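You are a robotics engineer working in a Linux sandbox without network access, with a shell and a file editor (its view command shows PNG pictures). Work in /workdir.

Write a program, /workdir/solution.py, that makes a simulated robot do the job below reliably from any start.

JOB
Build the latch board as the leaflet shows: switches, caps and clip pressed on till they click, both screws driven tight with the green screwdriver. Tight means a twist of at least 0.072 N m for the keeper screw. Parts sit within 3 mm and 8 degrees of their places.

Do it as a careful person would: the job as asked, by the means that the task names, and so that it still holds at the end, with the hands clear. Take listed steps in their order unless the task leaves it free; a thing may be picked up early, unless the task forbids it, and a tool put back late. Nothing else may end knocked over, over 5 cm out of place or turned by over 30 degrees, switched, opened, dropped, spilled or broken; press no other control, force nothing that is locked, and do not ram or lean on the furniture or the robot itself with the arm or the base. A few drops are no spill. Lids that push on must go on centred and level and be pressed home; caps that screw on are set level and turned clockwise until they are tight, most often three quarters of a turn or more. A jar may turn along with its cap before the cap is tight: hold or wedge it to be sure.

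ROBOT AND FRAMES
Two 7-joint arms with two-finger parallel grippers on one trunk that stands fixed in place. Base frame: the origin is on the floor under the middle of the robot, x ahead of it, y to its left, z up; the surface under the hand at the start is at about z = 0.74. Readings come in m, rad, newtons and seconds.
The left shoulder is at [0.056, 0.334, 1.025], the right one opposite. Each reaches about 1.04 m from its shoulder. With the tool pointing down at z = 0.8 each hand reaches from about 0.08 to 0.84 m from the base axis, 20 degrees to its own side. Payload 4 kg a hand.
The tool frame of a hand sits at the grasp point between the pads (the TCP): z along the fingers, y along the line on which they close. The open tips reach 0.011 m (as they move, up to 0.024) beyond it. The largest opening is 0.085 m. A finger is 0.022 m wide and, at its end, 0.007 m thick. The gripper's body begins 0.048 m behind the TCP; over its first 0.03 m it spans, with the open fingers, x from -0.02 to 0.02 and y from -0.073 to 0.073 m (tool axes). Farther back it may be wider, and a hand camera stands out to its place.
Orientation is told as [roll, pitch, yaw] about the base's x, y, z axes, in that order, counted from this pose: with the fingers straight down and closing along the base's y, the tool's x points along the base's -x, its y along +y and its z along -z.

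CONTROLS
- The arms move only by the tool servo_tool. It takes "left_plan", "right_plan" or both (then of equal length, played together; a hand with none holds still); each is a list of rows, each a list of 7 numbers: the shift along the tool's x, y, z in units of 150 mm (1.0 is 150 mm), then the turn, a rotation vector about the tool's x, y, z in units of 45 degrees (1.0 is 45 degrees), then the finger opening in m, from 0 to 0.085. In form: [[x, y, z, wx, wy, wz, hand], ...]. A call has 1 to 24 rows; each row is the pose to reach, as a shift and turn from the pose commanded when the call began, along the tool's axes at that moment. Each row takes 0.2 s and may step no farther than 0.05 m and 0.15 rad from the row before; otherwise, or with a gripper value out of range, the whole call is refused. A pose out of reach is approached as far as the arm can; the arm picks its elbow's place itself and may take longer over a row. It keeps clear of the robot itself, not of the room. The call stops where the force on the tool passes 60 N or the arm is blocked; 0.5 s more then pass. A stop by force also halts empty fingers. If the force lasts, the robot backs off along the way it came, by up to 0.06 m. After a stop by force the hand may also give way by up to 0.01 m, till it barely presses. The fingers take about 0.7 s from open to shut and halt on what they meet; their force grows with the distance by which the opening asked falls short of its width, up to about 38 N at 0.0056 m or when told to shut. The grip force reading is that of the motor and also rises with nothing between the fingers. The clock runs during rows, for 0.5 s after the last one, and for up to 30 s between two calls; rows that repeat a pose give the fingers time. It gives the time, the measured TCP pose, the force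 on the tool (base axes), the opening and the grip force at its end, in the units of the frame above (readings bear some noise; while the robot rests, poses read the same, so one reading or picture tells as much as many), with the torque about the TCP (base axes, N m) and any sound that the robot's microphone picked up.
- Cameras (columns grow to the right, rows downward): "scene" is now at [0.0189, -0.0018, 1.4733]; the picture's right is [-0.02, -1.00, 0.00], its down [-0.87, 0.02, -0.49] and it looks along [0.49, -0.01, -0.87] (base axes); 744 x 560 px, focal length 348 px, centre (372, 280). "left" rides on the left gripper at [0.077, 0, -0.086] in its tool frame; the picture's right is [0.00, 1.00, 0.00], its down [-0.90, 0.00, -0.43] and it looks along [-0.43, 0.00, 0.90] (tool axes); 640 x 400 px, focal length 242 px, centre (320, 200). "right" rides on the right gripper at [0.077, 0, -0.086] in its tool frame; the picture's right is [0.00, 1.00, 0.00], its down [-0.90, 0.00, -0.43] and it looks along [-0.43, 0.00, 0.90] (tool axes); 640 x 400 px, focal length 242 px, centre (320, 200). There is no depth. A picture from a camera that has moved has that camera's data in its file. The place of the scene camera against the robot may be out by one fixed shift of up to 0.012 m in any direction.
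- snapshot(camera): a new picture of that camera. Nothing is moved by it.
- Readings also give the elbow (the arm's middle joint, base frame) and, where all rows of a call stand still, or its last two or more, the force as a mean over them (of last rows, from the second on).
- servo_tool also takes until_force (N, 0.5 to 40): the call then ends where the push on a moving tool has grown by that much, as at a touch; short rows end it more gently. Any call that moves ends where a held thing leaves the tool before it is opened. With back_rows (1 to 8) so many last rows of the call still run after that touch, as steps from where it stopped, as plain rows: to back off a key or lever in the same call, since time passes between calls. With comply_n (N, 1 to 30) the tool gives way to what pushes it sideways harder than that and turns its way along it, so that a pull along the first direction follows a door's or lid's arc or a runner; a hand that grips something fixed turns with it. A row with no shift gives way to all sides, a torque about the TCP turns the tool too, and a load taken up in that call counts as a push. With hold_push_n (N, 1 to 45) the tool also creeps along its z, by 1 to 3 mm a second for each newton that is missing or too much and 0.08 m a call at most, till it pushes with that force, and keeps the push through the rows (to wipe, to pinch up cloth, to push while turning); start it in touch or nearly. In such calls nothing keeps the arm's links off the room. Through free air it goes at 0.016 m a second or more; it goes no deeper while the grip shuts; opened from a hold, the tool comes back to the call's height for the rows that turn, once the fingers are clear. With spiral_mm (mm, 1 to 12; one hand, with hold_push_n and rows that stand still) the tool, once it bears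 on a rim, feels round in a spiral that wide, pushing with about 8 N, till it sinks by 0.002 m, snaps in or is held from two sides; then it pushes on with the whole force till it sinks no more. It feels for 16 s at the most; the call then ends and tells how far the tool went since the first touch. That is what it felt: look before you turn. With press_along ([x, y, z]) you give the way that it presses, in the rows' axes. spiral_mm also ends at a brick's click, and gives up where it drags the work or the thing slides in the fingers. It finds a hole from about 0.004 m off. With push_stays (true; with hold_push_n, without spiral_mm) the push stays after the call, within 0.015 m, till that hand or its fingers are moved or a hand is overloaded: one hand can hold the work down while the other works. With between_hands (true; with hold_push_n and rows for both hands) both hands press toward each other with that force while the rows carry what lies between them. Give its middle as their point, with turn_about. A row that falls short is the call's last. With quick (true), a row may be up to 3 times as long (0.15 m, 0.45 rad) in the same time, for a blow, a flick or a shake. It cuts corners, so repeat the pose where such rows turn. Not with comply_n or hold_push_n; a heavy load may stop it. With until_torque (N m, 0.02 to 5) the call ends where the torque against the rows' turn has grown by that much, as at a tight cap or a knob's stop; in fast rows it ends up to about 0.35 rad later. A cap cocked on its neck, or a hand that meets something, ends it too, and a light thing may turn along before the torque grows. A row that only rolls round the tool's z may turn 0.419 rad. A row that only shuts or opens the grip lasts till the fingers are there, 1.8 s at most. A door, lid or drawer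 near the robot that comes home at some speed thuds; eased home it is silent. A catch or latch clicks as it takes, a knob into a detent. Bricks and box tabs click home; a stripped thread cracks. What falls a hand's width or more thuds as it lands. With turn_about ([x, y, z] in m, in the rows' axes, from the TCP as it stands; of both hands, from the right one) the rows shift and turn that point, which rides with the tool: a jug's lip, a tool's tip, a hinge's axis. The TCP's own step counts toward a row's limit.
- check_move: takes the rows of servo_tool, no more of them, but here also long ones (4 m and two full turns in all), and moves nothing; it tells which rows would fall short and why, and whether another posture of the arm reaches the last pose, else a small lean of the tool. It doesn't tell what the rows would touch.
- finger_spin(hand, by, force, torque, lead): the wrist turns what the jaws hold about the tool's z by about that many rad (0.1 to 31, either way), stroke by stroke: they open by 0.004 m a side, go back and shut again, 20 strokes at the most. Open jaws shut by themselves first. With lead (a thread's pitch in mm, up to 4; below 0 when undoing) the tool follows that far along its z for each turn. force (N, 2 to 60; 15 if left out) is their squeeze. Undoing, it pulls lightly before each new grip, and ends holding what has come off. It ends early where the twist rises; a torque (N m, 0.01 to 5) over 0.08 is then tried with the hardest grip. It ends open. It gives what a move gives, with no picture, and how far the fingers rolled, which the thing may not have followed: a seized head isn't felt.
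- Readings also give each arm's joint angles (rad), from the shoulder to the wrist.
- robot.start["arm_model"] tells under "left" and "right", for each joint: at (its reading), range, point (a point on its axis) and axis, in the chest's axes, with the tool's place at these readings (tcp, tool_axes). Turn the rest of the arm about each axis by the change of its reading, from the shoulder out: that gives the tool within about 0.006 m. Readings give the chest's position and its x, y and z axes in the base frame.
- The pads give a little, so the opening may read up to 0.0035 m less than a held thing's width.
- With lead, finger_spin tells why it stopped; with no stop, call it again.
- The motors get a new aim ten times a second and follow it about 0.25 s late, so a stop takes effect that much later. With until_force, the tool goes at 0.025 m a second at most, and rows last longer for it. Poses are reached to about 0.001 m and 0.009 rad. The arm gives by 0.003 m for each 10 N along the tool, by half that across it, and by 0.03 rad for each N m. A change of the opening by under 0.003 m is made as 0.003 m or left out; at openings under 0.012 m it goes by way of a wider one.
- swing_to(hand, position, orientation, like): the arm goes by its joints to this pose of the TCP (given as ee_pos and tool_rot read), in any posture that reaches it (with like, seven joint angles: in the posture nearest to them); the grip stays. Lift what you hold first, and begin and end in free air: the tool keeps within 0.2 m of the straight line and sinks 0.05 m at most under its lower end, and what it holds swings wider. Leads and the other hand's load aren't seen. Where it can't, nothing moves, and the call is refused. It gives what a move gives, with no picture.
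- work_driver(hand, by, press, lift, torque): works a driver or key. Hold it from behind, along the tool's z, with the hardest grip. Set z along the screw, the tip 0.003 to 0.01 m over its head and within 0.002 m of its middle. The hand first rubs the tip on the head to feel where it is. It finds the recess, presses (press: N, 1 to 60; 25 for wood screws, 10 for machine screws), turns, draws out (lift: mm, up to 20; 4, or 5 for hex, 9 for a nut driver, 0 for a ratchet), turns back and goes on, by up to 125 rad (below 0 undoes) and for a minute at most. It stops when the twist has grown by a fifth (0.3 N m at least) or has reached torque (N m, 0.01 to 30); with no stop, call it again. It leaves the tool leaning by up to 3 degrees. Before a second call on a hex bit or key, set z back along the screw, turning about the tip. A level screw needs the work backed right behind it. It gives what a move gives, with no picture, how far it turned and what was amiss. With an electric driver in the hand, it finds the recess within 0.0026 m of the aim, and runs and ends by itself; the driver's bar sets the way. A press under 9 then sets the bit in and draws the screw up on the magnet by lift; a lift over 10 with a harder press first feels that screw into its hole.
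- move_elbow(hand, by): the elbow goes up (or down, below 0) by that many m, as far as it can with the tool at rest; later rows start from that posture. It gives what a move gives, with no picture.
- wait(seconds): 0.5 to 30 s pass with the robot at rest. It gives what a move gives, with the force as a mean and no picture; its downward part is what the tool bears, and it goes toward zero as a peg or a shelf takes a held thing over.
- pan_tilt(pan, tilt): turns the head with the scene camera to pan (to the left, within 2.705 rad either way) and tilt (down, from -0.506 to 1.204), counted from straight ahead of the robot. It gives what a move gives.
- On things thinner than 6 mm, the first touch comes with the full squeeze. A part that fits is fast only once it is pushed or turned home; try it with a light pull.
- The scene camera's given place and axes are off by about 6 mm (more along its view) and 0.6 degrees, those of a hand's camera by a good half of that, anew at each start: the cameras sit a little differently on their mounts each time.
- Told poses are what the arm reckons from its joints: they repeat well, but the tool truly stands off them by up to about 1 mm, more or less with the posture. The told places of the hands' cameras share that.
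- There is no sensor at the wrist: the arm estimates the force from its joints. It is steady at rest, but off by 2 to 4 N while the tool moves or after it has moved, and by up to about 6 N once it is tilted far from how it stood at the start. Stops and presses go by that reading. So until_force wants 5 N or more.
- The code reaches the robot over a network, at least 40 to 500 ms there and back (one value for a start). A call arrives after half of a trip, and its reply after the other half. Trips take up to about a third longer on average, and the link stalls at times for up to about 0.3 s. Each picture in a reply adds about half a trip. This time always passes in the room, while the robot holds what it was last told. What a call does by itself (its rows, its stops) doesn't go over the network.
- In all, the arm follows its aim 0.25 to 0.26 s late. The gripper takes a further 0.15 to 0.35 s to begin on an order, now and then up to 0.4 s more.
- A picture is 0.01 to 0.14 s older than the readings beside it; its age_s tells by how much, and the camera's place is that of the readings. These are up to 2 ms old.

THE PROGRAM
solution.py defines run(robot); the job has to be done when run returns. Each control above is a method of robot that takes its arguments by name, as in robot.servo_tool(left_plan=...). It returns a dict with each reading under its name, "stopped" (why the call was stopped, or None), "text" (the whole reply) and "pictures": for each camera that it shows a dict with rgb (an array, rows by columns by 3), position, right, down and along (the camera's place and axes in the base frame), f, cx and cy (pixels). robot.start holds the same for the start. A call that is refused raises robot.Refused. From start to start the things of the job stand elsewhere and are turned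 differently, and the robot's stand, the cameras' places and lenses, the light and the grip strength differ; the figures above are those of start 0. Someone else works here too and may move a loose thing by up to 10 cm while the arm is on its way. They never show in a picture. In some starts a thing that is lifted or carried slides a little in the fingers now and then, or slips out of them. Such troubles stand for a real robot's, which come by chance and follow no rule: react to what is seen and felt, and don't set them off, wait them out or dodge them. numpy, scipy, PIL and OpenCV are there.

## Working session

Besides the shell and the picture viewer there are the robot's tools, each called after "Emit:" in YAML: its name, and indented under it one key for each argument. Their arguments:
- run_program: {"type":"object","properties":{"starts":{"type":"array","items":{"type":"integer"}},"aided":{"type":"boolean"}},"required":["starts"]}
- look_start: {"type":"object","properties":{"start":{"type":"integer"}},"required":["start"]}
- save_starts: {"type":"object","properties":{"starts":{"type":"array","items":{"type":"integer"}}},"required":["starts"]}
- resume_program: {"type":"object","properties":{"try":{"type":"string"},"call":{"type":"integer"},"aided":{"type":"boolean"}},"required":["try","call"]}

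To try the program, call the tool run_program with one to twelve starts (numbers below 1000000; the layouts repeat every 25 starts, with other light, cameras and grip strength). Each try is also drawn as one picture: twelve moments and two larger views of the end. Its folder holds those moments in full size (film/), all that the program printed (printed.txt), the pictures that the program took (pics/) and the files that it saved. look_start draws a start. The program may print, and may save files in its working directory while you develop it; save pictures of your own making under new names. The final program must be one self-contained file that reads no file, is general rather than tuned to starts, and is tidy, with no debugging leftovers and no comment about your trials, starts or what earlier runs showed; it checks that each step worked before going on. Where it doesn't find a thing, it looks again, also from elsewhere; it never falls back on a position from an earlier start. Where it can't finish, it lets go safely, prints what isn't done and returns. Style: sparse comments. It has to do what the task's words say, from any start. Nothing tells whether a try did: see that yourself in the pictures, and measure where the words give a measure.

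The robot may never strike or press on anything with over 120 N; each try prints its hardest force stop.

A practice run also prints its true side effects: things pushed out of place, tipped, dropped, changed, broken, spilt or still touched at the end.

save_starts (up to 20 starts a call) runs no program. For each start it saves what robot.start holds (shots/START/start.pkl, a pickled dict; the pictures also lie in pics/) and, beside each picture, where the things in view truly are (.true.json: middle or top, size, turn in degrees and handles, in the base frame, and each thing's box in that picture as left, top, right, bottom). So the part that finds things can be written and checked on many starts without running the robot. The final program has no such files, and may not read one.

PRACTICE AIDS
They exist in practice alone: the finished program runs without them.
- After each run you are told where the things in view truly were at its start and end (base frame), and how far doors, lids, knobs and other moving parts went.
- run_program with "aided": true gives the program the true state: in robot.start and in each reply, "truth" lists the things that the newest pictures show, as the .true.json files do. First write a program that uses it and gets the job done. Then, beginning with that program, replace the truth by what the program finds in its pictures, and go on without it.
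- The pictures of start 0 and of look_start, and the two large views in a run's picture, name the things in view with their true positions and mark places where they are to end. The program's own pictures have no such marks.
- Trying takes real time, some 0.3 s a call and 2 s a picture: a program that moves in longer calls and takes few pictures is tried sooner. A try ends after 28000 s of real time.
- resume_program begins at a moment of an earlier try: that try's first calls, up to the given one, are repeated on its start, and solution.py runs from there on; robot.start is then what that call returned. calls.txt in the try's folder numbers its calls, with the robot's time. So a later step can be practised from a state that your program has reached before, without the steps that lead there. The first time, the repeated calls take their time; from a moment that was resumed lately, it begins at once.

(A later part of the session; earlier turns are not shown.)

```bash
cd /workdir && cat src/55_seeing.py src/60_bench.py
```

```text
# ---------------------------------------------------------------- telling the parts in a picture

BARE, OWN, ALIKE, HIDDEN = range(4)


def log_colours(view):
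    logs = np.log(cv2.GaussianBlur(view.rgb, (0, 0), 0.7) + 3)
    return logs[..., ::2] - logs[..., 1:2], logs.mean(2)


def mat_colour(view, guess=(-0.13, -0.19), radii=(0.2, 0.12, 0.06)):
    colour = log_colours(view)[0][::4, ::4][view.blind[::4, ::4] == 0]
    for radius in radii:
        near = np.linalg.norm(colour - guess, axis=1) < radius
        guess = np.median(colour[near], 0) if near.sum() > 200 else guess
    return guess


def table_end(view, side):
    """How far to this side the mat shows in the head's picture. A wall may stand there."""
    x, y = np.meshgrid(np.arange(0.35, 0.95, 0.01), np.arange(0, 0.85, 0.005))
    uv = view.pixels(np.dstack([x, side * y, np.full(x.shape, TABLE)])).astype(np.float32)
    colour = cv2.remap(log_colours(view)[0], uv[..., 0], uv[..., 1], cv2.INTER_NEAREST)
    mat = np.linalg.norm(colour - np.median(colour[(x < 0.55) & (y < 0.35)], 0), axis=2) < 0.1
    return float(y[(mat & view.shows(uv)).mean(1) > 0.25].max(initial=0.6))


def grown(mask, by=1):
    return cv2.dilate(mask.astype(np.uint8), np.ones((2 * by + 1,) * 2, np.uint8)) > 0


def tinted(view, names):
    return np.isin(view.tint, [list(TINTS).index(name) for name in names.split()])


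def classify(view, mat):
    """Gives the view, for each pixel, `tint` (an index into TINTS), `shade` (log brightness over the mat's),
    `taken` (not the mat), `pale` (a trace of grey), `lime` (green in full light), `green` and `dark`."""
    colour, bright = log_colours(view)
    colour = colour - mat_colour(view, mat, (0.06, 0.05)).astype(np.float32)
    bare = ((np.linalg.norm(colour, axis=2) < 0.07) & (view.blind == 0)).astype(np.float32)
    small = [cv2.GaussianBlur(cv2.resize(k, None, fx=0.125, fy=0.125, interpolation=cv2.INTER_AREA), (0, 0), 2.5)
             for k in (bright * bare, bare)]
    usual = float(np.sum(bright * bare) / max(bare.sum(), 1))
    view.shade = bright - cv2.resize((small[0] + 0.01 * usual) / (small[1] + 0.01), bright.shape[::-1])
    view.tint = np.argmin([np.sum((colour - np.float32(t)) ** 2, 2) for t in TINTS.values()], 0).astype(np.uint8)
    rough = cv2.morphologyEx(bright, cv2.MORPH_GRADIENT, np.ones((3, 3), np.uint8))
    coloured = grown(view.tint > 1, 2)
    view.tint[(view.tint == 0) & ((view.shade < -0.7) | (view.shade > 0.3) | (rough > 0.36))] = 1
    view.taken = (view.tint > 0) & (view.blind == 0)
    view.tint[(view.tint == 1) & coloured] = 0
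    view.pale = (colour @ unit(TINTS["plain"]) > 0.055) & ~coloured
    view.lime = (colour @ unit(TINTS["green"]) > 0.06) & (view.shade > 0.12)
    view.green = (colour @ unit(TINTS["green"]) > 0.15) & (colour[..., 0] < -0.05)
    view.dark = (colour.min(2) > -0.05) & (view.shade < 0)
    return view


def region(view, kind):
    """The pixels that have this kind's colours, with small gaps closed."""
    mask = tinted(view, kind.tint)
    if kind is CAM_LEVER:
        mask |= grown(mask) & tinted(view, "wood")
    if kind in SHINY:
        mask |= view.pale & grown(mask, 3)
    if kind is WIRE_CLIP:
        mask |= view.lime & grown(mask, 20)
    size = max(int(0.0035 * view.f / (view.eye[2] - TABLE)) | 1, 3) if kind in SHINY else 3
    brush = cv2.getStructuringElement(cv2.MORPH_ELLIPSE, (size, size))
    return ndimage.binary_fill_holes(cv2.morphologyEx((mask & (view.blind == 0)).astype(np.uint8), cv2.MORPH_CLOSE, brush))


def overlap(view, shape, T, crop, corner):
    """How well a silhouette matches the blob in a crop with this top left corner, and the silhouette's middle."""
    canvas = np.zeros(crop.shape, np.uint8)
    uv = np.rint((np.clip(view.pixels(apply(T, shape.corners)), -4000, 4000) - corner) * 16).astype(np.int32)
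    for solid in np.split(uv, shape.ends):
        cv2.fillConvexPoly(canvas, cv2.convexHull(solid), 1, cv2.LINE_8, 4)
    m, n = cv2.moments(canvas), np.bincount(crop[canvas > 0], minlength=4)
    share = (n[OWN] + n[ALIKE]) / (n[BARE] + n[ALIKE] + 0.3 * n[HIDDEN] + np.count_nonzero(crop == OWN))
    return share, np.array([m["m10"], m["m01"]]) / max(m["m00"], 1) + corner


def brass_share(view, points):
    uv = view.pixels(points)[None].astype(np.float32)
    brass = grown(tinted(view, "orange wood yellow")).astype(np.float32)
    return float(cv2.remap(brass, uv[..., 0], uv[..., 1], cv2.INTER_NEAREST).mean())


class Part:
    """A loose part as it was seen: how it lies, and how well that fits the picture."""

    def __init__(self, kind, rest, T, score):
        self.kind, self.rest, self.T, self.score = kind, rest, T, score

    @property
    def place(self):
        return apply(self.T, self.kind.middle)

    @property
    def propped(self):
        """Whether it lies on something other than the table."""
        return np.abs(self.T[2] - self.kind.lying(self.rest, 0, 0, 0)[2]) @ [0.1, 0.1, 0.1, 1] > MM


def lengthwise(view, kind, T, others=()):
    """Moves the bar along itself till its ends and holes match, which its long edges leave open."""
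    if kind is not KEEPER_BAR:
        return T
    fits = [fit(BAR_ENDS, T @ at(x, 0), [view], slack([2, 0.3, 0.05], 0.03), T[:3, :3], others, (3, 2, 1.5)) for x in range(-18, 19, 2)]
    P, found = max(fits, key=lambda f: f[1] * min(len(visible_edges(BAR_ENDS, f[0], view, others)) / 30, 1))
    return P if found > 0.35 else T


def match(view, kind, crop, corner, rests):
    """The pose in which a part of this kind explains a blob best."""
    pixels = np.argwhere(crop == OWN)[:, ::-1] + corner
    spot = view.ground(pixels.mean(0), TABLE + 0.005)
    spread_out = view.ground(pixels, spot[2]) - spot
    axis = np.linalg.svd(spread_out, full_matrices=False)[2][0]
    low, high = np.percentile(spread_out @ axis, [0.5, 99.5])
    long = kind.radius > 0.05
    slides = (0, low + kind.radius, high - kind.radius) if long and high - low < 1.9 * kind.radius else (0,)

    def centred(rest, yaw, slide=0):
        T = kind.lying(rest, *spot[:2], yaw)
        T = shifted(T, spot + slide * axis - view.ground(overlap(view, kind.shape, T, crop, corner)[1], spot[2]))
        return overlap(view, kind.shape, T, crop, corner)[0], rest, yaw, T
    tried = []
    for rest, slide in itertools.product(rests, slides):
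        yaws = np.arange(0, max(kind.rests[rest][1], 1e-3), np.pi if long else 12 * DEG) + np.arctan2(axis[1], axis[0])
        row = [centred(rest, yaw, slide) for yaw in yaws]
        tried += [r for k, r in enumerate(row) if len(row) < 3 or r[0] >= max(row[k - 1][0], row[(k + 1) % len(row)][0])]
    tried.sort(key=lambda r: -r[0])
    best, shade = None, np.median(view.shade[pixels[:, 1], pixels[:, 0]])
    for share, rest, yaw, T in (r for r in tried[:5] if r[0] > max(0.4, tried[0][0] - 0.15)):
        if kind in SHINY:
            share, _, _, T = max((centred(rest, yaw + a * DEG) for a in range(-8, 9, 2)), key=lambda r: r[0])
            score = share + (0.15 if kind is RETURN_SPRING else 0.08)
        else:
            T, found = fit(kind.shape, T, [view], slack([3, 3, 0.01], [0.01, 0.01, 5]), reaches=(4, 3, 2, 1.5))
            score = 0.6 * overlap(view, kind.shape, T, crop, corner)[0] + 0.6 * found
        if kind.shape is SWITCH:
            score += 0.2 * brass_share(view, apply(T, TERMINALS)) - 0.1
        if kind in (BLACK_SWITCH, GREY_SWITCH):
            score -= np.clip((shade + 0.3) * (1 if kind is BLACK_SWITCH else -1), 0, 0.3)
        score -= 0.05 * (rest >= kind.usual)
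        if best is None or score > best.score:
            best = Part(kind, rest, T, score)
    return best


def sightings(view, kind, hidden, near=None, within=1.0, any_rest=False):
    """The blobs in a view that look like a part of this kind, the best first."""
    hidden = np.pad(hidden[2:-2, 2:-2] | (view.blind[2:-2, 2:-2] > 0), 2, constant_values=True)
    labels, _ = ndimage.label(region(view, kind) & ~hidden, np.ones((3, 3)))
    coded = np.pad(np.where(hidden, HIDDEN, ALIKE * (labels > 0)).astype(np.uint8), 400, constant_values=HIDDEN)
    found = []
    for label, (rows, columns) in enumerate(ndimage.find_objects(labels), 1):
        pixels = np.argwhere(labels[rows, columns] == label)[:, ::-1] + [columns.start, rows.start]
        spot = view.ground(pixels.mean(0), TABLE + 0.005)
        if len(pixels) < 12 or near is not None and dist(spot[:2], near[:2]) > within or dist(spot, view.eye) > 0.5:
            continue
        span = cv2.minEnclosingCircle(view.ground(pixels, spot[2])[:, :2].astype(np.float32) / MM)[1] * MM
        cut = not all(view.shows(pixels + d).all() for d in ((0, 2), (0, -2), (2, 0), (-2, 0)))
        if cut and kind.radius < 0.05 or not 0.5 * kind.radius < span < 1.2 * kind.radius + 0.003:
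            continue
        uv = view.pixels(apply(kind.lying(0, *spot[:2], 0), kind.shape.corners))
        margin = int(min(0.6 * np.ptp(uv, axis=0).max() + 3, 400))
        corner, end = pixels.min(0) - margin, pixels.max(0) + margin
        crop = coded[corner[1] + 400:end[1] + 401, corner[0] + 400:end[0] + 401].copy()
        crop[tuple((pixels - corner).T[::-1])] = OWN
        seen = match(view, kind, crop, corner, range(len(kind.rests) if any_rest else kind.usual))
        found += [seen] if seen else []
    return sorted(found, key=lambda s: -s.score)


def driver_sightings(view, hidden):
    """The screwdriver, told by its two green ends with the dark grip between them. It may lie on other things."""
    green = ndimage.binary_opening(view.green & ~hidden & (view.blind == 0))
    labels, count = ndimage.label(grown(green, 2))
    blobs = sorted((np.argwhere(green & (labels == k + 1))[:, ::-1] for k in range(count)), key=len)[-6:]
    found = []
    for ends in itertools.permutations([blob.mean(0) for blob in blobs], 2):
        back, front = view.ground(ends, TABLE + 0.022)
        u, v = np.rint(np.linspace(*ends, 20)[4:-4]).astype(int).T
        if 0.06 < dist(back, front) < 0.125 and view.dark[v, u].mean() > 0.6:
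            for lift in (0, 0.012, 0.027):
                back, front = view.ground(ends, TABLE + 0.02 + lift)
                T = SCREWDRIVER.lying(0, 0, 0, np.arctan2(*(front - back)[1::-1]))
                T = shifted(T, np.r_[((back + front) / 2 - apply(T, -45 * MM * EX))[:2], lift])
                part = track(view, Part(SCREWDRIVER, 0, T, 0))
                part.score -= 0.05 * (lift > 0)
                found.append(part)
    return sorted(found, key=lambda s: -s.score)[:1]


def track(view, part):
    """Finds a part by its edges alone, if it lies about as it was last seen."""
    starts = [shifted(part.T, np.array([x, y, 0]) * MM) for x, y in oval(0, 0, 3, 5)]
    freedom, axes = slack([3, 3, 0.01], [0.01, 0.01, 5]), np.eye(3)
    if part.kind is SCREWDRIVER:
        starts += [shifted(part.T, unit(part.T[:3, 0] * [1, 1, 0]) * x * MM) for x in (-12, -7, 7, 12)]
        if part.propped:
            freedom, axes = slack(3, [0.01, 3, 5]), part.T[:3, :3]
    T, found = max((fit(part.kind.shape, T, [view], freedom, axes, reaches=(6, 4, 3, 2, 1.5)) for T in starts),
                   key=lambda f: f[1])
    return Part(part.kind, part.rest, T, 0.6 * (found + colour_share(view, part.kind, T)))


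def colour_share(view, kind, T):
    """How much of a part in this pose would show in its own colours."""
    if kind is not SCREWDRIVER:
        body = (view.cover(kind.shape, T) > 0) & (view.blind == 0)
        return np.count_nonzero(region(view, kind)[body]) / (body.sum() + 20)
    eye, hits = unit(apply(inv(T), view.eye) * [0, 1, 1]), []
    for x0, x1, r, mask in ((-89, -83, 13, view.green), (-72, -24, 15, view.dark), (-13, 3, 12, view.green)):
        uv = view.pixels(apply(T, np.array([x * EX + r * rot(EX * a) @ eye for x in np.linspace(x0, x1, 4) for a in (-0.7, 0, 0.7)]) * MM))
        hits += list(mask[tuple(np.rint(uv[view.shows(uv)]).astype(int).T[::-1])])
    return sum(hits) / (len(hits) + 1)


def looks_like(view, kind, T):
    """Whether what shows at this pose on the board has the part's colour, its shade or its glitter."""
    cover = view.cover(kind.shape, T) > 0
    body, ring = (mask & (view.blind == 0) for mask in (~grown(~cover, 2), grown(cover, 8) & ~cover))
    if not body.any():
        return False
    if kind in SHINY:
        return np.median(np.linalg.norm(np.dstack(view.slopes)[body], axis=1) / (view.rgb[body].mean(1) + 10)) > 0.14
    dark = np.median(view.shade[body]) < np.percentile(view.shade[ring], 75) - 0.17
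    return dark if kind.tint == "plain" else region(view, kind)[body].mean() > 0.4 or dark and kind is WIRE_CLIP


# ---------------------------------------------------------------- the bench

CORNER, CELL, CELLS = np.array([0.24, -0.75]), 0.003, (260, 500)
CREDIBLE = 0.66


class Relief:
    """The height of whatever stands on the table, mm by mm."""

    def __init__(self, heights, things):
        self.fine = cv2.resize(heights, None, fx=CELL / MM, fy=CELL / MM, interpolation=cv2.INTER_NEAREST)
        solids = [(apply(T, solid.corners), margin) for shape, T, margin in things for solid in shape.solids]
        for corners, margin in solids:
            hull = cv2.convexHull(np.stack(self.index(corners)[::-1], 1).astype(np.int32))
            u, v, w, h = np.array(cv2.boundingRect(hull)) + [-4, -4, 8, 8]
            patch = self.fine[max(v, 0):v + h, max(u, 0):u + w]
            mask = cv2.fillConvexPoly(np.zeros(patch.shape, np.uint8), hull - [max(u, 0), max(v, 0)], 1)
            np.maximum(patch, corners[:, 2].max() * grown(mask, margin), out=patch)
        self.coarse = cv2.dilate(self.fine, np.ones((9, 9), np.uint8)) + 2 * MM

    def index(self, points):
        index = ((points[..., :2] - CORNER + CELL / 2) / MM).astype(int)
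        return tuple(np.clip(index[..., k], 0, n - 1) for k, n in enumerate(self.fine.shape))

    def room(self, T, opening, load=None):
        """How far the hand, with the points of its load, may sink from this pose."""
        ends, rest = gripper_skin(int(round(min(opening, WIDE) / MM)))
        ends, rest = apply(T, ends), apply(T, rest if load is None else np.vstack([rest, load]))
        return min((ends[:, 2] - self.fine[self.index(ends)]).min(), (rest[:, 2] - self.coarse[self.index(rest)]).min())


class Bench:
    """What is known of the table: the board, the loose and the seated parts, and what else is in the way."""

    def __init__(self):
        self.cells = np.dstack([*(np.indices(CELLS) * CELL + CORNER[:, None, None]), np.full(CELLS, TABLE)])
        self.board, self.fixture, self.tape = None, None, -1.0
        self.loose, self.seated, self.failed = [], [], []
        self.big = self.clutter = np.zeros(CELLS, bool)
        self.heights = np.full(CELLS, TABLE, np.float32)

    def cell(self, points):
        index = np.rint((points[..., :2] - CORNER) / CELL).astype(int)
        return tuple(np.clip(index[..., k], 0, n - 1) for k, n in enumerate(CELLS))

    def footprint(self, shape, T, margin):
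        mask = np.zeros(CELLS, np.uint8)
        for solid in shape.solids:
            cv2.fillConvexPoly(mask, cv2.convexHull(np.stack(self.cell(apply(T, solid.corners))[::-1], 1).astype(np.int32)), 1)
        return grown(mask, margin)

    def chart(self, views, tumbled=()):
        """Takes stock of the table from views all over it."""
        seen, bare, yellow = (np.zeros(CELLS, bool) for _ in range(3))
        for view in views:
            uv = view.pixels(self.cells)
            shown = view.shows(uv) & (np.linalg.norm(self.cells - view.eye, axis=2) < 0.45)
            u, v = np.rint(uv[shown]).astype(int).T
            seen |= shown
            bare[shown] |= ~view.taken[v, u]
            yellow[shown] |= tinted(view, "yellow")[v, u]
        taken, yellow = seen & ~bare, yellow & ~bare
        bulky = ndimage.binary_opening(ndimage.binary_fill_holes(taken & ~grown(yellow)), np.ones((17, 17)))
        if self.board is None:
            self.find_board(views, bulky)
            self.find_bounds(bulky, yellow)
        taken &= np.abs(apply(inv(self.fixture), self.cells)[..., 0] - self.tape) > 0.014
        self.clutter, self.loose = taken & ~self.footprint(FIXTURE, self.fixture, 3) & ~grown(self.big, 2), []
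        self.take_in([part for view in views for kind in KINDS for part in self.spot(view, kind, any_rest=kind in tumbled)])

    def find_bounds(self, bulky, yellow):
        """Notes the tape, the leaflet's stand and other big things."""
        local = apply(inv(self.fixture), self.cells)
        counts, edges = np.histogram(local[yellow][:, 0], np.arange(-0.8, -0.2, CELL))
        if counts.max() * CELL > 0.25:
            self.tape = float(np.mean(edges[:-1][counts > counts.max() / 2])) + CELL / 2
        behind = np.cumsum(np.maximum.accumulate(bulky & (local[..., 1] > 0.11), 0), 0)
        self.big = (bulky & ~self.footprint(FIXTURE, self.fixture, 3)) | (behind > 0)
        stand = np.minimum(2.1 * CELL * ndimage.maximum_filter(behind, 5), 0.3)
        self.heights = np.float32(TABLE + np.maximum(stand, 0.045 * (self.big & (behind == 0))))

    def find_board(self, views, bulky):
        labels, count = ndimage.label(bulky)
        fits = []
        for label in range(1, count + 1):
            centre, size, angle = cv2.minAreaRect(self.cells[labels == label][:, :2].astype(np.float32) / MM)
            if abs(max(size) - 258) + abs(min(size) - 122) < 60:
                start = at(*centre, TABLE / MM + 10, angle + 90 * (size[0] < size[1]))
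                near = sorted(views, key=lambda v: dist(v.ground(v.centre, TABLE), start[:3, 3]))[:4]
                for half in (0, np.pi):
                    T, _ = fit(FIXTURE, start @ turn(EZ, half), near, slack([4, 4, 0.1], [0.01, 0.01, 2]))
                    fits.append(fit(BOARD, T, near, slack([3, 3, 0.3], [0.02, 0.02, 1])) + (T,))
        if not any(found > 0.3 for _, found, _ in fits):
            raise Trouble("the board was not found")
        self.board, _, self.fixture = max(fits, key=lambda f: f[1])

    def spot(self, view, kind, near=None, within=1.0, any_rest=False):
        """The loose parts of this kind that a view shows on this side of the tape."""
        if not hasattr(view, "table"):
            view.table = view.ground(np.dstack(np.indices(view.blind.shape)[::-1]), TABLE)
            covers = [view.cover(shape, T) for shape, T, _ in self.mounted()]
            view.hidden = grown(np.any(covers + [self.big[self.cell(view.table)]], 0))
        hidden = view.hidden
        if kind is KEEPER_BAR:
            hidden = hidden | (np.abs(apply(inv(self.fixture), view.table)[..., 0] - self.tape) < 0.011)
        if kind is SCREWDRIVER:
            parts = driver_sightings(view, self.big[self.cell(view.table)])
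        else:
            parts = sightings(view, kind, hidden, near, within, any_rest)
        return [p for p in parts if p.score > CREDIBLE and self.ours(p.place)]

    def take_in(self, parts):
        """Notes the best reading of each thing seen, in place of what was thought to lie there."""
        kept = []
        for part in sorted(parts, key=lambda p: -p.score - p.kind.radius):
            if not any(self.clash(part, other) for other in kept):
                kept.append(part)
                self.clutter = self.clutter & ~self.footprint(part.kind.shape, part.T, 3)
        self.loose = [old for old in self.loose if not any(self.clash(old, part) for part in kept)] + kept

    def forget(self, part):
        """Counts what was taken for a part as clutter."""
        self.loose.remove(part)
        self.clutter = self.clutter | self.footprint(part.kind.shape, part.T, 0)

    @staticmethod
    def clash(a, b):
        return dist(a.place, b.place) < (0.6 * a.kind.radius + 0.002 if a.kind is b.kind else 0.007) or any(
            q.kind.shape.depth(apply(inv(q.T), p.place)) > -MM for p, q in ((a, b), (b, a)))

    def unexplained(self, kind):
        """Where things lie that no view has made out, those nearest in size to this kind first."""
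        labels, count = ndimage.label(self.clutter, np.ones((3, 3)))
        spots = [self.cells[labels == label] for label in range(1, count + 1)]
        spots = [s for s in spots if len(s) > 1 and self.ours(s.mean(0)) and 0.3 < s[0, 0] < 0.92 and s[0, 1] > -0.55]
        return [s.mean(0) for s in sorted(spots, key=lambda s: abs(np.log(dist(s.min(0), s.max(0)) / (2 * kind.radius))))]

    def ours(self, place):
        return apply(inv(self.fixture), place)[0] > self.tape - 0.035

    def mounted(self):
        return [(FIXTURE, self.fixture, 1), (BOARD, self.board, 0)] + [
            (shape, self.board @ local, 0) for shape, local in self.seated]

    def relief(self, without=None):
        clutter = grown(ndimage.binary_opening(self.clutter, np.ones((2, 2))), 0)
        return Relief(np.maximum(self.heights, np.float32(TABLE + 0.02) * clutter),
                      self.mounted() + [(p.kind.shape, p.T, 2) for p in self.loose if p is not without])

    def free_spot(self, kind, without=None):
        """A place within easy reach of both arms with room all round it."""
        taken = self.relief(without).fine[1::3, 1::3] > TABLE + MM
        room = np.minimum(ndimage.distance_transform_edt(~taken) * CELL, kind.radius + 0.06)
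        x, y = self.cells[..., 0], self.cells[..., 1]
        merit = room - 0.1 * np.hypot(1.5 * (x - 0.47), y) - (x < 0.34)
        return self.cells[np.unravel_index(np.argmax(merit), CELLS)]
```

```bash
cd /workdir && cat src/65_plan.py src/70_hands.py
```

```text
# ---------------------------------------------------------------- choosing grasps

CLEAR = 0.8 * MM
RELEASE = 6 * MM
SEAT = -1
RELAY_COST = 3.0


@functools.lru_cache(None)
def faces(kind, grip):
    """Points (from the grip's own) where both pads can bear, and points where the part is too wide for them."""
    grid = (np.indices((41, 41)).reshape(2, -1).T - 20) * MM @ np.array([e for e in (EX, EY, EZ) if not e @ grip.axis])

    def inside(reach):
        return [kind.shape.depth(grip.point + grid + s * reach * grip.axis) > 0 for s in (1, -1)]
    return grid[np.all(inside(grip.width / 2 - 0.6 * MM), 0)], grid[np.any(inside(grip.width / 2 + MM), 0)]


def bite(kind, grip, R, floors):
    """The tool's pose on the part with the most pad on it and the tips clear of the floors, and that area."""
    x, z, side = R[:, 0], R[:, 2], np.arange(-8, 8.1, 0.5) * MM
    deep = np.min([(apply(F, grip.point)[2] - CLEAR - PAD * abs(F[2, :3] @ x) - side * (F[2, :3] @ x)) / -(F[2, :3] @ z)
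                   for F in floors] + [np.full(len(side), 0.012)], 0)
    bearing, wide = (np.minimum(PAD - np.abs(points @ x + side[:, None]), deep[:, None] - points @ z)
                     for points in faces(kind, grip))
    area = np.clip(bearing / (3 * MM), 0, 1).sum(1) * np.all(wide < -1.5 * MM, 1)
    k = np.argmax(area * (1 - 15 * np.abs(side)))
    return pose(grip.point - side[k] * x + (deep[k] - tip_depth(grip.width)) * z, R), area[k]


@functools.lru_cache(None)
def grasps(kind, source, target):
    """The grasps that can take a part from one rest to another or to its seat: grips, tool poses and costs."""
    standing = pose([0, 0, 4 * MM]) if kind is KEEPER_SCREW else kind.rests[0][0]
    floors = kind.rests[source][0], standing if target == SEAT else kind.rests[target][0]
    found = []
    for grip, sign, angle in itertools.product(kind.grips, (1, -1), np.arange(0, 360, 5) * DEG):
        y = sign * grip.axis
        z = rot(y * angle) @ (EX if grip.axis is EZ else -EZ)
        leans = np.array([np.arccos(np.clip(-F[2, :3] @ z, -1, 1)) / DEG for F in floors])
        limits = (grip.lean or -1, 80 if kind is KEEPER_SCREW else grip.lean or -1) if target == SEAT else (60, 60)
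        R = np.c_[np.cross(y, z), y, z]
        if kind is SCREWDRIVER and target == SEAT and R[0, 0] < 0:
            continue
        if np.all(leans < np.add(limits, 0.1)) and all(abs(F[2, :3] @ y) < 0.01 for F in floors):
            G, area = bite(kind, grip, R, floors)
            share = area / np.count_nonzero(np.abs(faces(kind, grip)[0] @ R[:, 0]) < PAD)
            if share > 0.12:
                found.append((grip, G, 0.4 * (leans[0] / 30) ** 2 + 0.6 * (1 - share) + 8 * dist(grip.point, kind.middle)))
    return [f[0] for f in found], np.reshape([f[1] for f in found], (-1, 4, 4)), np.array([f[2] for f in found])


def turned(T, about, period):
    """A pose and those that look the same when it is turned about the vertical."""
    return np.array([pose(about, rot(EZ * a)) @ pose(-about) @ T for a in np.arange(0, 359 * DEG, period or 15 * DEG)])


def effort(arms, places, G):
    """What each grasp costs each arm at each place of the part: [place, arm, grasp]."""
    strain = np.stack([arm.strain(places[:, None] @ G) for arm in arms], 1)
    return np.where(strain < 1, 1.2 * strain ** 2, np.inf)


def tipped(T, roll, opening):
    """The tool tipped sideways about its fingertips, for more reach, with the lower finger as high as before."""
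    tips = pose([0, 0, tip_depth(opening)])
    return pose(EZ * abs(np.sin(roll)) * (opening / 2 + 0.0065)) @ T @ tips @ turn(EX, roll) @ inv(tips)


class Transfer:
    """One pick and place: the part goes from `start` to `goal`, where it lies in `rest`. G is the grasp."""

    def __init__(self, arm, grip, G, opening, roll, start, goal, rest):
        self.arm, self.grip, self.G, self.opening, self.roll = arm, grip, G, opening, roll
        self.start, self.goal, self.rest = start, goal, rest

    @property
    def tool(self):
        return tipped(self.start @ self.G, self.roll, self.opening)


def likeness(tools, others):
    """To how many of the other poses each of these is near."""
    return sum(np.exp(-np.sum(((tools - T) * [4, 4, 4, 30]) ** 2, (-1, -2)) / 2) for T in others)


def plan(bench, arms, part, seats, last=None):
    """The first transfer on the easiest way to one of the seats, by way of a free spot if need be.

    last: the arm that has to make the last transfer.
    """
    kind, relief, spot = part.kind, bench.relief(part), bench.free_spot(part.kind, part)
    places = {r: np.array([kind.lying(r, *spot[:2], a) for a in np.arange(0, 360, 15) * DEG]) for r in range(len(kind.rests))}
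    places[SEAT] = np.array(seats)
    starts = turned(part.T, part.place, kind.rests[part.rest][1])

    @functools.lru_cache(None)
    def arrival(source, target):
        grips, G, cost = grasps(kind, source, target)
        cost = effort(arms, places[target], G) + cost
        if target == SEAT:
            cost[:, [last not in (None, arm) for arm in arms]] = np.inf
            if kind is KEEPER_SCREW:  # from beyond the bar's end, where the hand stays clear of the bar
                inward = unit(apply(bench.board, BAR_SEAT[:3, 3]) - seats[0][:3, 3])
                cost += np.where((places[SEAT][:, None, None] @ G)[..., :3, 2] @ inward > 0.6, 0, np.inf)
            for p, g in np.argwhere(np.isfinite(cost).any(1)):
                if relief.room(places[SEAT][p] @ G[g], grips[g].width + RELEASE) < -0.6 * MM:
                    cost[p, :, g] = np.inf
        return cost
    pairs = [(a, b) for a in places for b in places if a != SEAT and (b != SEAT or a == 0) and len(grasps(kind, a, b)[0])]
    steps = {(a, b): (effort(arms, places[a], grasps(kind, a, b)[1])[:, None] + arrival(a, b)).min((2, 3)) for a, b in pairs}
    left = {r: np.full(len(places[r]), 0 if r == SEAT else np.inf) for r in places}
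    for a, b in pairs * 4:
        left[a] = np.minimum(left[a], RELAY_COST + (steps[a, b] + left[b]).min(1))
    options = []
    for target, roll in itertools.product([b for a, b in pairs if a == part.rest], (0, 6, -6, 12, -12)):
        if not roll or target == part.rest and kind not in SHINY:
            onward = arrival(part.rest, target) + left[target][:, None, None]
            G = tipped(grasps(kind, part.rest, target)[1], roll * DEG, 0)
            first = effort(arms, starts, G) + onward.min(0) + abs(roll) / 6
            first += 1.5 * likeness(starts[:, None, None] @ G, bench.failed)
            options += [(first[s, k, g] + extra, target, roll * DEG, s, k, g, gap * MM, onward[:, k, g])
                        for s, k, g in np.argwhere(np.isfinite(first))
                        for gap, extra in ((12, abs(roll)), (8, 0.3), (5, 1))]
    for cost, target, roll, s, k, g, gap, onward in sorted(options, key=lambda o: o[0]):
        grip, G = (v[g] for v in grasps(kind, part.rest, target)[:2])
        transfer = Transfer(arms[k], grip, G, grip.width + gap, roll, starts[s], None, target)
        if min(relief.room(transfer.tool, grip.width + w) for w in (gap, 0)) > -MM:
            for p in np.argsort(onward)[:4]:
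                if np.isfinite(onward[p]) and relief.room(places[target][p] @ G, grip.width + RELEASE) > -0.6 * MM:
                    transfer.goal = places[target][p]
                    return transfer
    return None


def plan_shove(bench, arms, part, seats):
    """A stroke of the shut fingers that frees a hemmed-in part: the arm and its poses."""
    relief, corners = bench.relief(part), apply(part.T, part.kind.shape.points)
    tips = np.vstack([gripper(0).solids[k].rings[-1] for k in (5, 9)])
    options = []
    for heading, length in itertools.product(np.arange(0, 360, 15) * DEG, (0.025, 0.045)):
        way = rot(EZ * heading) @ EX
        under = [np.mean(relief.fine[relief.index(corners + d * way)] > TABLE + MM) for d in np.arange(0, length + 0.011, 0.005)]
        if under[-1] > 0 or np.diff(under).max() > 0.02:
            continue
        behind = part.place + way * (((corners - part.place) @ way).min() - 3 * MM)
        for arm, quarter, pitch in itertools.product(arms, range(4), (0, -15, 15, -30, 30)):
            R = facing(heading + quarter * np.pi / 2, pitch * DEG)
            ends = tips @ R.T
            low = ends[ends[:, 2] < ends[:, 2].min() + 4 * MM]
            start = pose(behind - low.mean(0) - way * ((low - low.mean(0)) @ way).max(), R)
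            if arm.strain(start) < 0.9:
                poses = [shifted(start, d * way) for d in np.arange(0, length + 0.004, 0.005)]
                poses = [shifted(T, EZ * (MM - relief.room(T, 0))) for T in poses]
                poses[0][2, 3] = max(T[2, 3] for T in poses[:2])
                hold = corners[:, 2].max() - max(T[2, 3] for T in poses) - ends[:, 2].min()
                if hold > 1.5 * MM:
                    options.append((-min(hold, 0.006) / 0.003 + 20 * length + abs(pitch) / 60, heading, length, arm, poses))
    tried = set()
    for _, heading, length, arm, poses in sorted(options, key=lambda o: o[0]):
        if (heading, length) not in tried:
            tried.add((heading, length))
            T, part.T = part.T, shifted(part.T, rot(EZ * heading) @ EX * length)
            if plan(bench, arms, part, seats):
                return arm, poses
            part.T = T
    return None


# ---------------------------------------------------------------- going about the bench

SAFE = 0.79
SURVEY_HEIGHT = 0.904
SLIDES = [(3, 0, 0), (-3, 0, 0), (0, 0, 3), (0, 0, -3), (3, 0, 3), (-3, 0, -3)]


class Hands:
    """Moves the two arms over the bench, one at a time, and finds, takes and lays down loose parts."""

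    def __init__(self, robot):
        self.link, self.bench = Link(robot), Bench()
        scene = View(self.link.call("snapshot", camera="scene")["pictures"]["scene"])
        self.arms = [Arm(self.link, name, scene) for name in ("left", "right")]
        self.tumbled, self.surveys = set(), 0

    def other(self, arm):
        return self.arms[arm is self.arms[0]]

    def way(self, arm, goal, opening):
        """The easiest way up, across and down to a pose."""
        relief = self.bench.relief() if self.bench.board is not None else None
        load = apply(arm.load.T, arm.load.kind.shape.points[::5]) if arm.load else np.zeros((0, 3))
        body = np.vstack([gripper(opening).corners, load])

        def lifted(T):
            return shifted(T, EZ * max(0, SAFE - apply(T, body)[:, 2].min()))

        def cost(poses):
            strain = np.maximum(arm.strain(np.array(poses)) - max(0.8, *arm.strain(np.array([start, end]))), 0).max()
            room = min(relief.room(T, opening, load) for T in poses) if relief else 1
            return len(poses) + 200 * strain + 20000 * max(0.006 - room, 0)
        start, end = lifted(arm.T), lifted(goal)
        poses = [lifted(T) for T in arm.route(start, end, arm.twist)]
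        if cost(poses) > len(poses) + 10:
            middle = np.clip((start[:3, 3] + end[:3, 3]) / 2, [0.42, -0.3, 0.84], [0.55, 0.3, 1])
            stops = [pose(middle + [0, y * arm.side, 0], facing(yaw * DEG)) for y in (0, 0.1) for yaw in range(0, 360, 45)]
            poses = min([poses] + [[lifted(T) for T in arm.route(start, stop, arm.twist) + arm.route(stop, end)] for stop in stops],
                        key=cost)
        stops = [arm.T, start] + poses + [end, goal, goal]
        return [T for A, B in zip(stops, stops[1:]) for T in line(A, B, 0.046, 0.146)]

    def travel(self, arm, goal, grip=None, alone=True, within=0.004):
        if alone:
            self.park(self.other(arm))
        if not arm.load and grip is not None and abs(grip - arm.grip) > 0.003 and arm.T[2, 3] < SAFE:
            arm.rise(SAFE - arm.T[2, 3])
        for attempt in range(2):
            if attempt or arm.tangled:
                self.regroup(arm)
            reply = arm.play(self.way(arm, goal, arm.opening if grip is None else max(grip, arm.opening)), grip)
            if arm.is_at(goal, within):
                return
        raise Trouble(f"the {arm.name} hand did not arrive: {reply['stopped'] or 'out of reach'}")

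    def regroup(self, arm):
        """Swings an arm into its usual posture."""
        x, y, z = arm.T[:3, 3]
        arm.through(pose([min(x, 0.7), y, max(z, 0.85)], arm.T[:3, :3]))
        for stop, end in itertools.product(([min(x, 0.55), y, 0.95], [0.55, 0.3 * arm.side, 1.05]), (0.48, 0.62)):
            arm.through(pose(stop, arm.T[:3, :3]))
            try:
                reply = self.link.call("swing_to", hand=arm.name, position=[end, 0.3 * arm.side, 1.02], orientation=[0, 0, 0],
                                       like=ELBOW_UP)
            except Trouble:
                continue
            return arm.check_load(reply)

    def park(self, arm):
        place = np.array([0.33, 0.45 * arm.side, 0.95])
        if dist(arm.T[:3, 3], place) > 0.03:
            self.travel(arm, pose(place, facing(60 * DEG * arm.side)), alone=False, within=0.03)

    def look(self, arm):
        return classify(arm.look(), arm.mat)

    def survey(self):
        """Looks the whole table over, from other places each time."""
        views, shift, yaw = [], (0, 0.05, -0.04)[self.surveys % 3], (0, 90, -60)[self.surveys % 3] * DEG
        self.surveys += 1
        for arm in self.arms:
            own = []
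            for x, y in ((0.41, 0.36), (0.56, 0.36), (0.70, 0.36), (0.70, 0.12), (0.56, 0.12), (0.41, 0.12)):
                R = rot(EY * -8 * DEG * (x > 0.6)) @ facing(yaw * arm.side)
                place = [min(x - 0.06 * (1 - np.cos(yaw)), 0.7), (y + shift - 0.05 * np.sin(yaw)) * arm.side, SURVEY_HEIGHT]
                self.travel(arm, pose(place, R), WIDE, within=0.04)
                if arm.mat is None and not own:
                    arm.calibrate()
                own.append(arm.look())
            arm.mat = np.median([mat_colour(view) for view in own], 0)
            views += [classify(view, arm.mat) for view in own]
        self.bench.chart(views, self.tumbled)

    def inspect(self, place, distance, avoid=()):
        """A view of a place from this far off, facing another way than the views to avoid."""
        relief, options = self.bench.relief(), []
        for arm, yaw, pitch in itertools.product(self.arms, range(0, 360, 30), (0, -15, 15, -30, 30, -45)):
            R = facing(yaw * DEG, pitch * DEG)
            T = pose(place - R @ [CAMERA[0, 3] - 0.13 * distance, 0, CAMERA[2, 3] + distance], R)
            if arm.strain(T) < 0.9:
                alike = sum(max((T @ CAMERA)[:3, 0] @ view.T[:3, 0], 0) for view in avoid)
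                options.append(((pitch / 25) ** 2 + arm.strain(T) + np.linalg.norm(T - arm.T) * 0.4 + 4 * alike, arm, T))
        for _, arm, T in sorted(options, key=lambda o: o[0]):
            if relief.room(T, WIDE) > 0.012:
                self.travel(arm, T, WIDE, within=0.02)
                return self.look(arm)
        raise Trouble("a place could not be looked at")

    def note(self, view, kind, near=None, within=1.0):
        kinds = SHINY if kind in SHINY else (kind,)
        self.bench.take_in([p for k in kinds for p in self.bench.spot(view, k, near, within, k in self.tumbled)])

    def known(self, kind):
        return [part for part in self.bench.loose if part.kind is kind]

    def search(self, kind, place, distances):
        """Looks round a place till one more part of this kind is known; tells whether it came to that."""
        count, views = len(self.known(kind)), []
        for distance in distances:
            with contextlib.suppress(Trouble):
                views.append(self.inspect(place, distance, views))
                self.note(views[-1], kind)
            if len(self.known(kind)) > count:
                return True
        return False

    def find(self, kind, near):
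        """The loose parts of this kind, the surest and nearest to a place first. If none is known, it is searched for."""
        for afresh in (False, True):
            if afresh and not self.known(kind):
                self.survey()
            for place in self.bench.unexplained(kind)[:4]:
                if not self.known(kind):
                    self.search(kind, place, (0.16 + kind.radius,) * 2)
        if not self.known(kind):
            raise Trouble(f"no {kind.name} was found")
        return sorted(self.known(kind), key=lambda part: dist(part.place, near) + 10 * max(0.76 - part.score, 0))

    def lose(self, part):
        """Gives up where a part was thought to lie, and looks for it nearby."""
        self.bench.loose = [p for p in self.bench.loose if p is not part]
        self.search(part.kind, part.place, (0.26, 0.2, 0.26))

    def approach(self, part, transfer):
        """Looks at the part from just before the grasp; tells whether it lies as the plan took it to."""
        arm, relief, poses = transfer.arm, self.bench.relief(), []
        for aside in (-0.025, -0.012, 0, 0.015):
            T = transfer.tool @ pose([aside, 0, -0.04])
            up = max(0.005 - relief.room(T, transfer.opening), 0)
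            poses.append((max(arm.strain(shifted(T, EZ * up)), 0.9) + 10 * up + aside, shifted(T, EZ * up)))
        self.travel(arm, min(poses, key=lambda p: p[0])[1], transfer.opening, within=0.015)
        view, kind = self.look(arm), part.kind
        self.bench.loose.remove(part)
        others = len(self.known(kind))
        self.note(view, kind, part.place, 0.13)
        seen = [p for p in self.bench.loose if p.kind is kind and dist(p.place, part.place) < 0.025]
        tracked = track(view, part)
        if tracked.score > max([CREDIBLE] + [p.score + 0.03 for p in seen]):
            self.bench.take_in([tracked])
            seen = [tracked]
        if len(self.known(kind)) == others and not seen:
            self.bench.failed.append(transfer.tool)
            self.lose(part)
        if not seen:
            return None
        seen = min(seen, key=lambda p: dist(p.place, part.place))
        seen.T, planned = lengthwise(view, kind, seen.T), transfer.tool
        transfer.start = min(turned(seen.T, seen.place, kind.rests[seen.rest][1]),
                             key=lambda T: np.linalg.norm(rotvec(inv(T) @ transfer.start)))
        if not kind.rests[seen.rest][1]:
            transfer.start = pose(transfer.start[:3, 3], (planned @ turn(EX, -transfer.roll) @ inv(transfer.G))[:3, :3])
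        room = self.bench.relief(seen).room(transfer.tool, transfer.opening)
        same = dist(planned[:3, 3], transfer.tool[:3, 3]) < 0.008 and np.linalg.norm(rotvec(inv(planned) @ transfer.tool)) < 0.2
        return seen if same and room > -1.5 * MM and arm.strain(transfer.tool) < 1.1 else None

    def pick(self, part, transfer):
        arm, grip, T = transfer.arm, transfer.grip, transfer.tool
        arm.through(shifted(T, EZ * max(arm.T[2, 3] - T[2, 3], 0.02)), shifted(T, EZ * 0.018), shifted(T, EZ * 0.005), rest=1)
        touched = arm.feel_down(shifted(T, -EZ * 5 * MM))
        level = apply(arm.T, gripper(arm.opening).corners)[:, 2].min() - TABLE
        if level > apply(T, gripper(arm.opening).corners)[:, 2].min() - TABLE + 2.5 * MM:
            raise Trouble(f"the fingers met something beside the {part.kind.name}")
        level *= touched and abs(level) < 2 * MM
        arm.play([shifted(arm.T, EZ * (T[2, 3] + level - arm.T[2, 3]))] * 4, 0.0)
        if not -3.5 * MM < arm.opening - grip.width < 4 * MM:
            arm.set_grip(transfer.opening)
            raise Trouble(f"the fingers did not close on the {part.kind.name} as they should")
        self.bench.loose.remove(part)
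        held = inv(arm.T) @ shifted(transfer.start, EZ * level)
        pinch, axis = apply(held, grip.point), held[:3, :3] @ grip.axis
        square = rot(np.cross(axis, EY * np.sign(axis[1])))
        arm.load = Part(part.kind, part.rest, pose(pinch * [1, 0, 1], square) @ pose(-pinch) @ held, part.score)
        arm.width = arm.opening
        arm.rise(0.05)

    def measure_hold(self, arm, view):
        """Finds the held part in the hand's own picture; tells how far it is from where it was thought to be."""
        load, R = arm.load, arm.T[:3, :3]
        freedom = slack([2, 1, 1], [0.3, 1, 0.3]) if load.kind is SCREWDRIVER else slack([1, 1.5, 0.4], [0.3, 0.7, 1])
        before, sight = load.place, unit(load.place - CAMERA[:3, 3])
        T, _ = fit_from(SLIDES, load.kind.shape, arm.T @ load.T, [view], freedom, R, R @ sight)
        load.T = inv(arm.T) @ lengthwise(view, load.kind, T)
        return float(np.linalg.norm(np.cross(load.place - before, sight) * [0, 1, 0]))

    def let_go(self, arm, lift=0.04):
        load, arm.load = arm.load, None
        arm.set_grip(arm.opening + RELEASE)
        T = arm.T @ load.T
        arm.rise(lift)
        return T

    def lay_down(self, arm, goal, rest):
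        """Lays the held part on the table, as near to this pose as its hold allows."""
        load = arm.load
        T = goal @ inv(load.T)
        self.travel(arm, shifted(T, EZ * 0.008))
        if arm.feel_down(shifted(T, -EZ * 4 * MM)):
            arm.rise(0.5 * MM)
        self.let_go(arm)
        self.bench.loose.append(Part(load.kind, rest, goal, load.score))

    def shove(self, part, seats):
        stroke = plan_shove(self.bench, self.arms, part, seats)
        if stroke is None:
            self.bench.forget(part)
            raise Trouble(f"the {part.kind.name} lies where no grasp reaches it")
        arm, poses = stroke
        self.travel(arm, shifted(poses[0], EZ * 0.012), 0.0)
        if not arm.feel_down(poses[0]):
            arm.play(poses[1:] + poses[-1:], until_force=12)
        arm.through(shifted(arm.T, EZ * 0.03 - 0.1 * (poses[-1] - poses[0])[:3, 3]))
        self.lose(part)

    def take(self, kind, seats, last=None):
        """Gets a part of this kind into a hand, held so that it can go to one of the seats. Gives the transfer."""
        rechecked = False
        for _ in range(14):
            parts = self.find(kind, seats[0][:3, 3])
            plans = ((part, plan(self.bench, self.arms, part, seats, last)) for part in parts)
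            part, transfer = next((p for p in plans if p[1]), (parts[0], None))
            if transfer is None:
                if rechecked:
                    self.shove(part, seats)
                else:
                    self.lose(part)
                rechecked = True
                continue
            try:
                part = self.approach(part, transfer)
                if part is None:
                    continue
                self.pick(part, transfer)
            except Trouble as trouble:
                self.bench.failed += [] if isinstance(trouble, Dropped) else [transfer.tool]
                raise
            if transfer.rest == SEAT:
                return transfer
            if kind not in SHINY:
                self.measure_hold(transfer.arm, transfer.arm.look())
            self.lay_down(transfer.arm, transfer.goal, transfer.rest)
        raise Trouble(f"the {kind.name} could not be taken")

    def set_aside(self, arm):
        """Lays the held part on a free spot."""
        load, spot = arm.load, self.bench.free_spot(arm.load.kind)
        goals = [load.kind.lying(load.rest, *spot[:2], yaw * DEG) for yaw in range(0, 360, 15)]
        self.lay_down(arm, min(goals, key=lambda P: arm.strain(P @ inv(load.T))), load.rest)

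    def recover(self, trouble=None):
        """Gets the hands clear after a trouble, and looks for what fell."""
        for arm in self.arms:
            if arm.T[2, 3] < SAFE:
                arm.rise(0.03)
            if arm.load and not arm.wields:
                self.set_aside(arm)
        if isinstance(trouble, Dropped):
            self.tumbled.add(trouble.kind)
            self.search(trouble.kind, trouble.place, (0.26, 0.2, 0.26))

    def insist(self, step, *arguments, tries=8):
        """Does a step, and again after each trouble."""
        trouble = None
        for _ in range(tries):
            try:
                if trouble:
                    self.recover(trouble)
                return step(*arguments)
            except Trouble as new:
                trouble = new
                print(f"trouble: {trouble}")
        raise trouble
```

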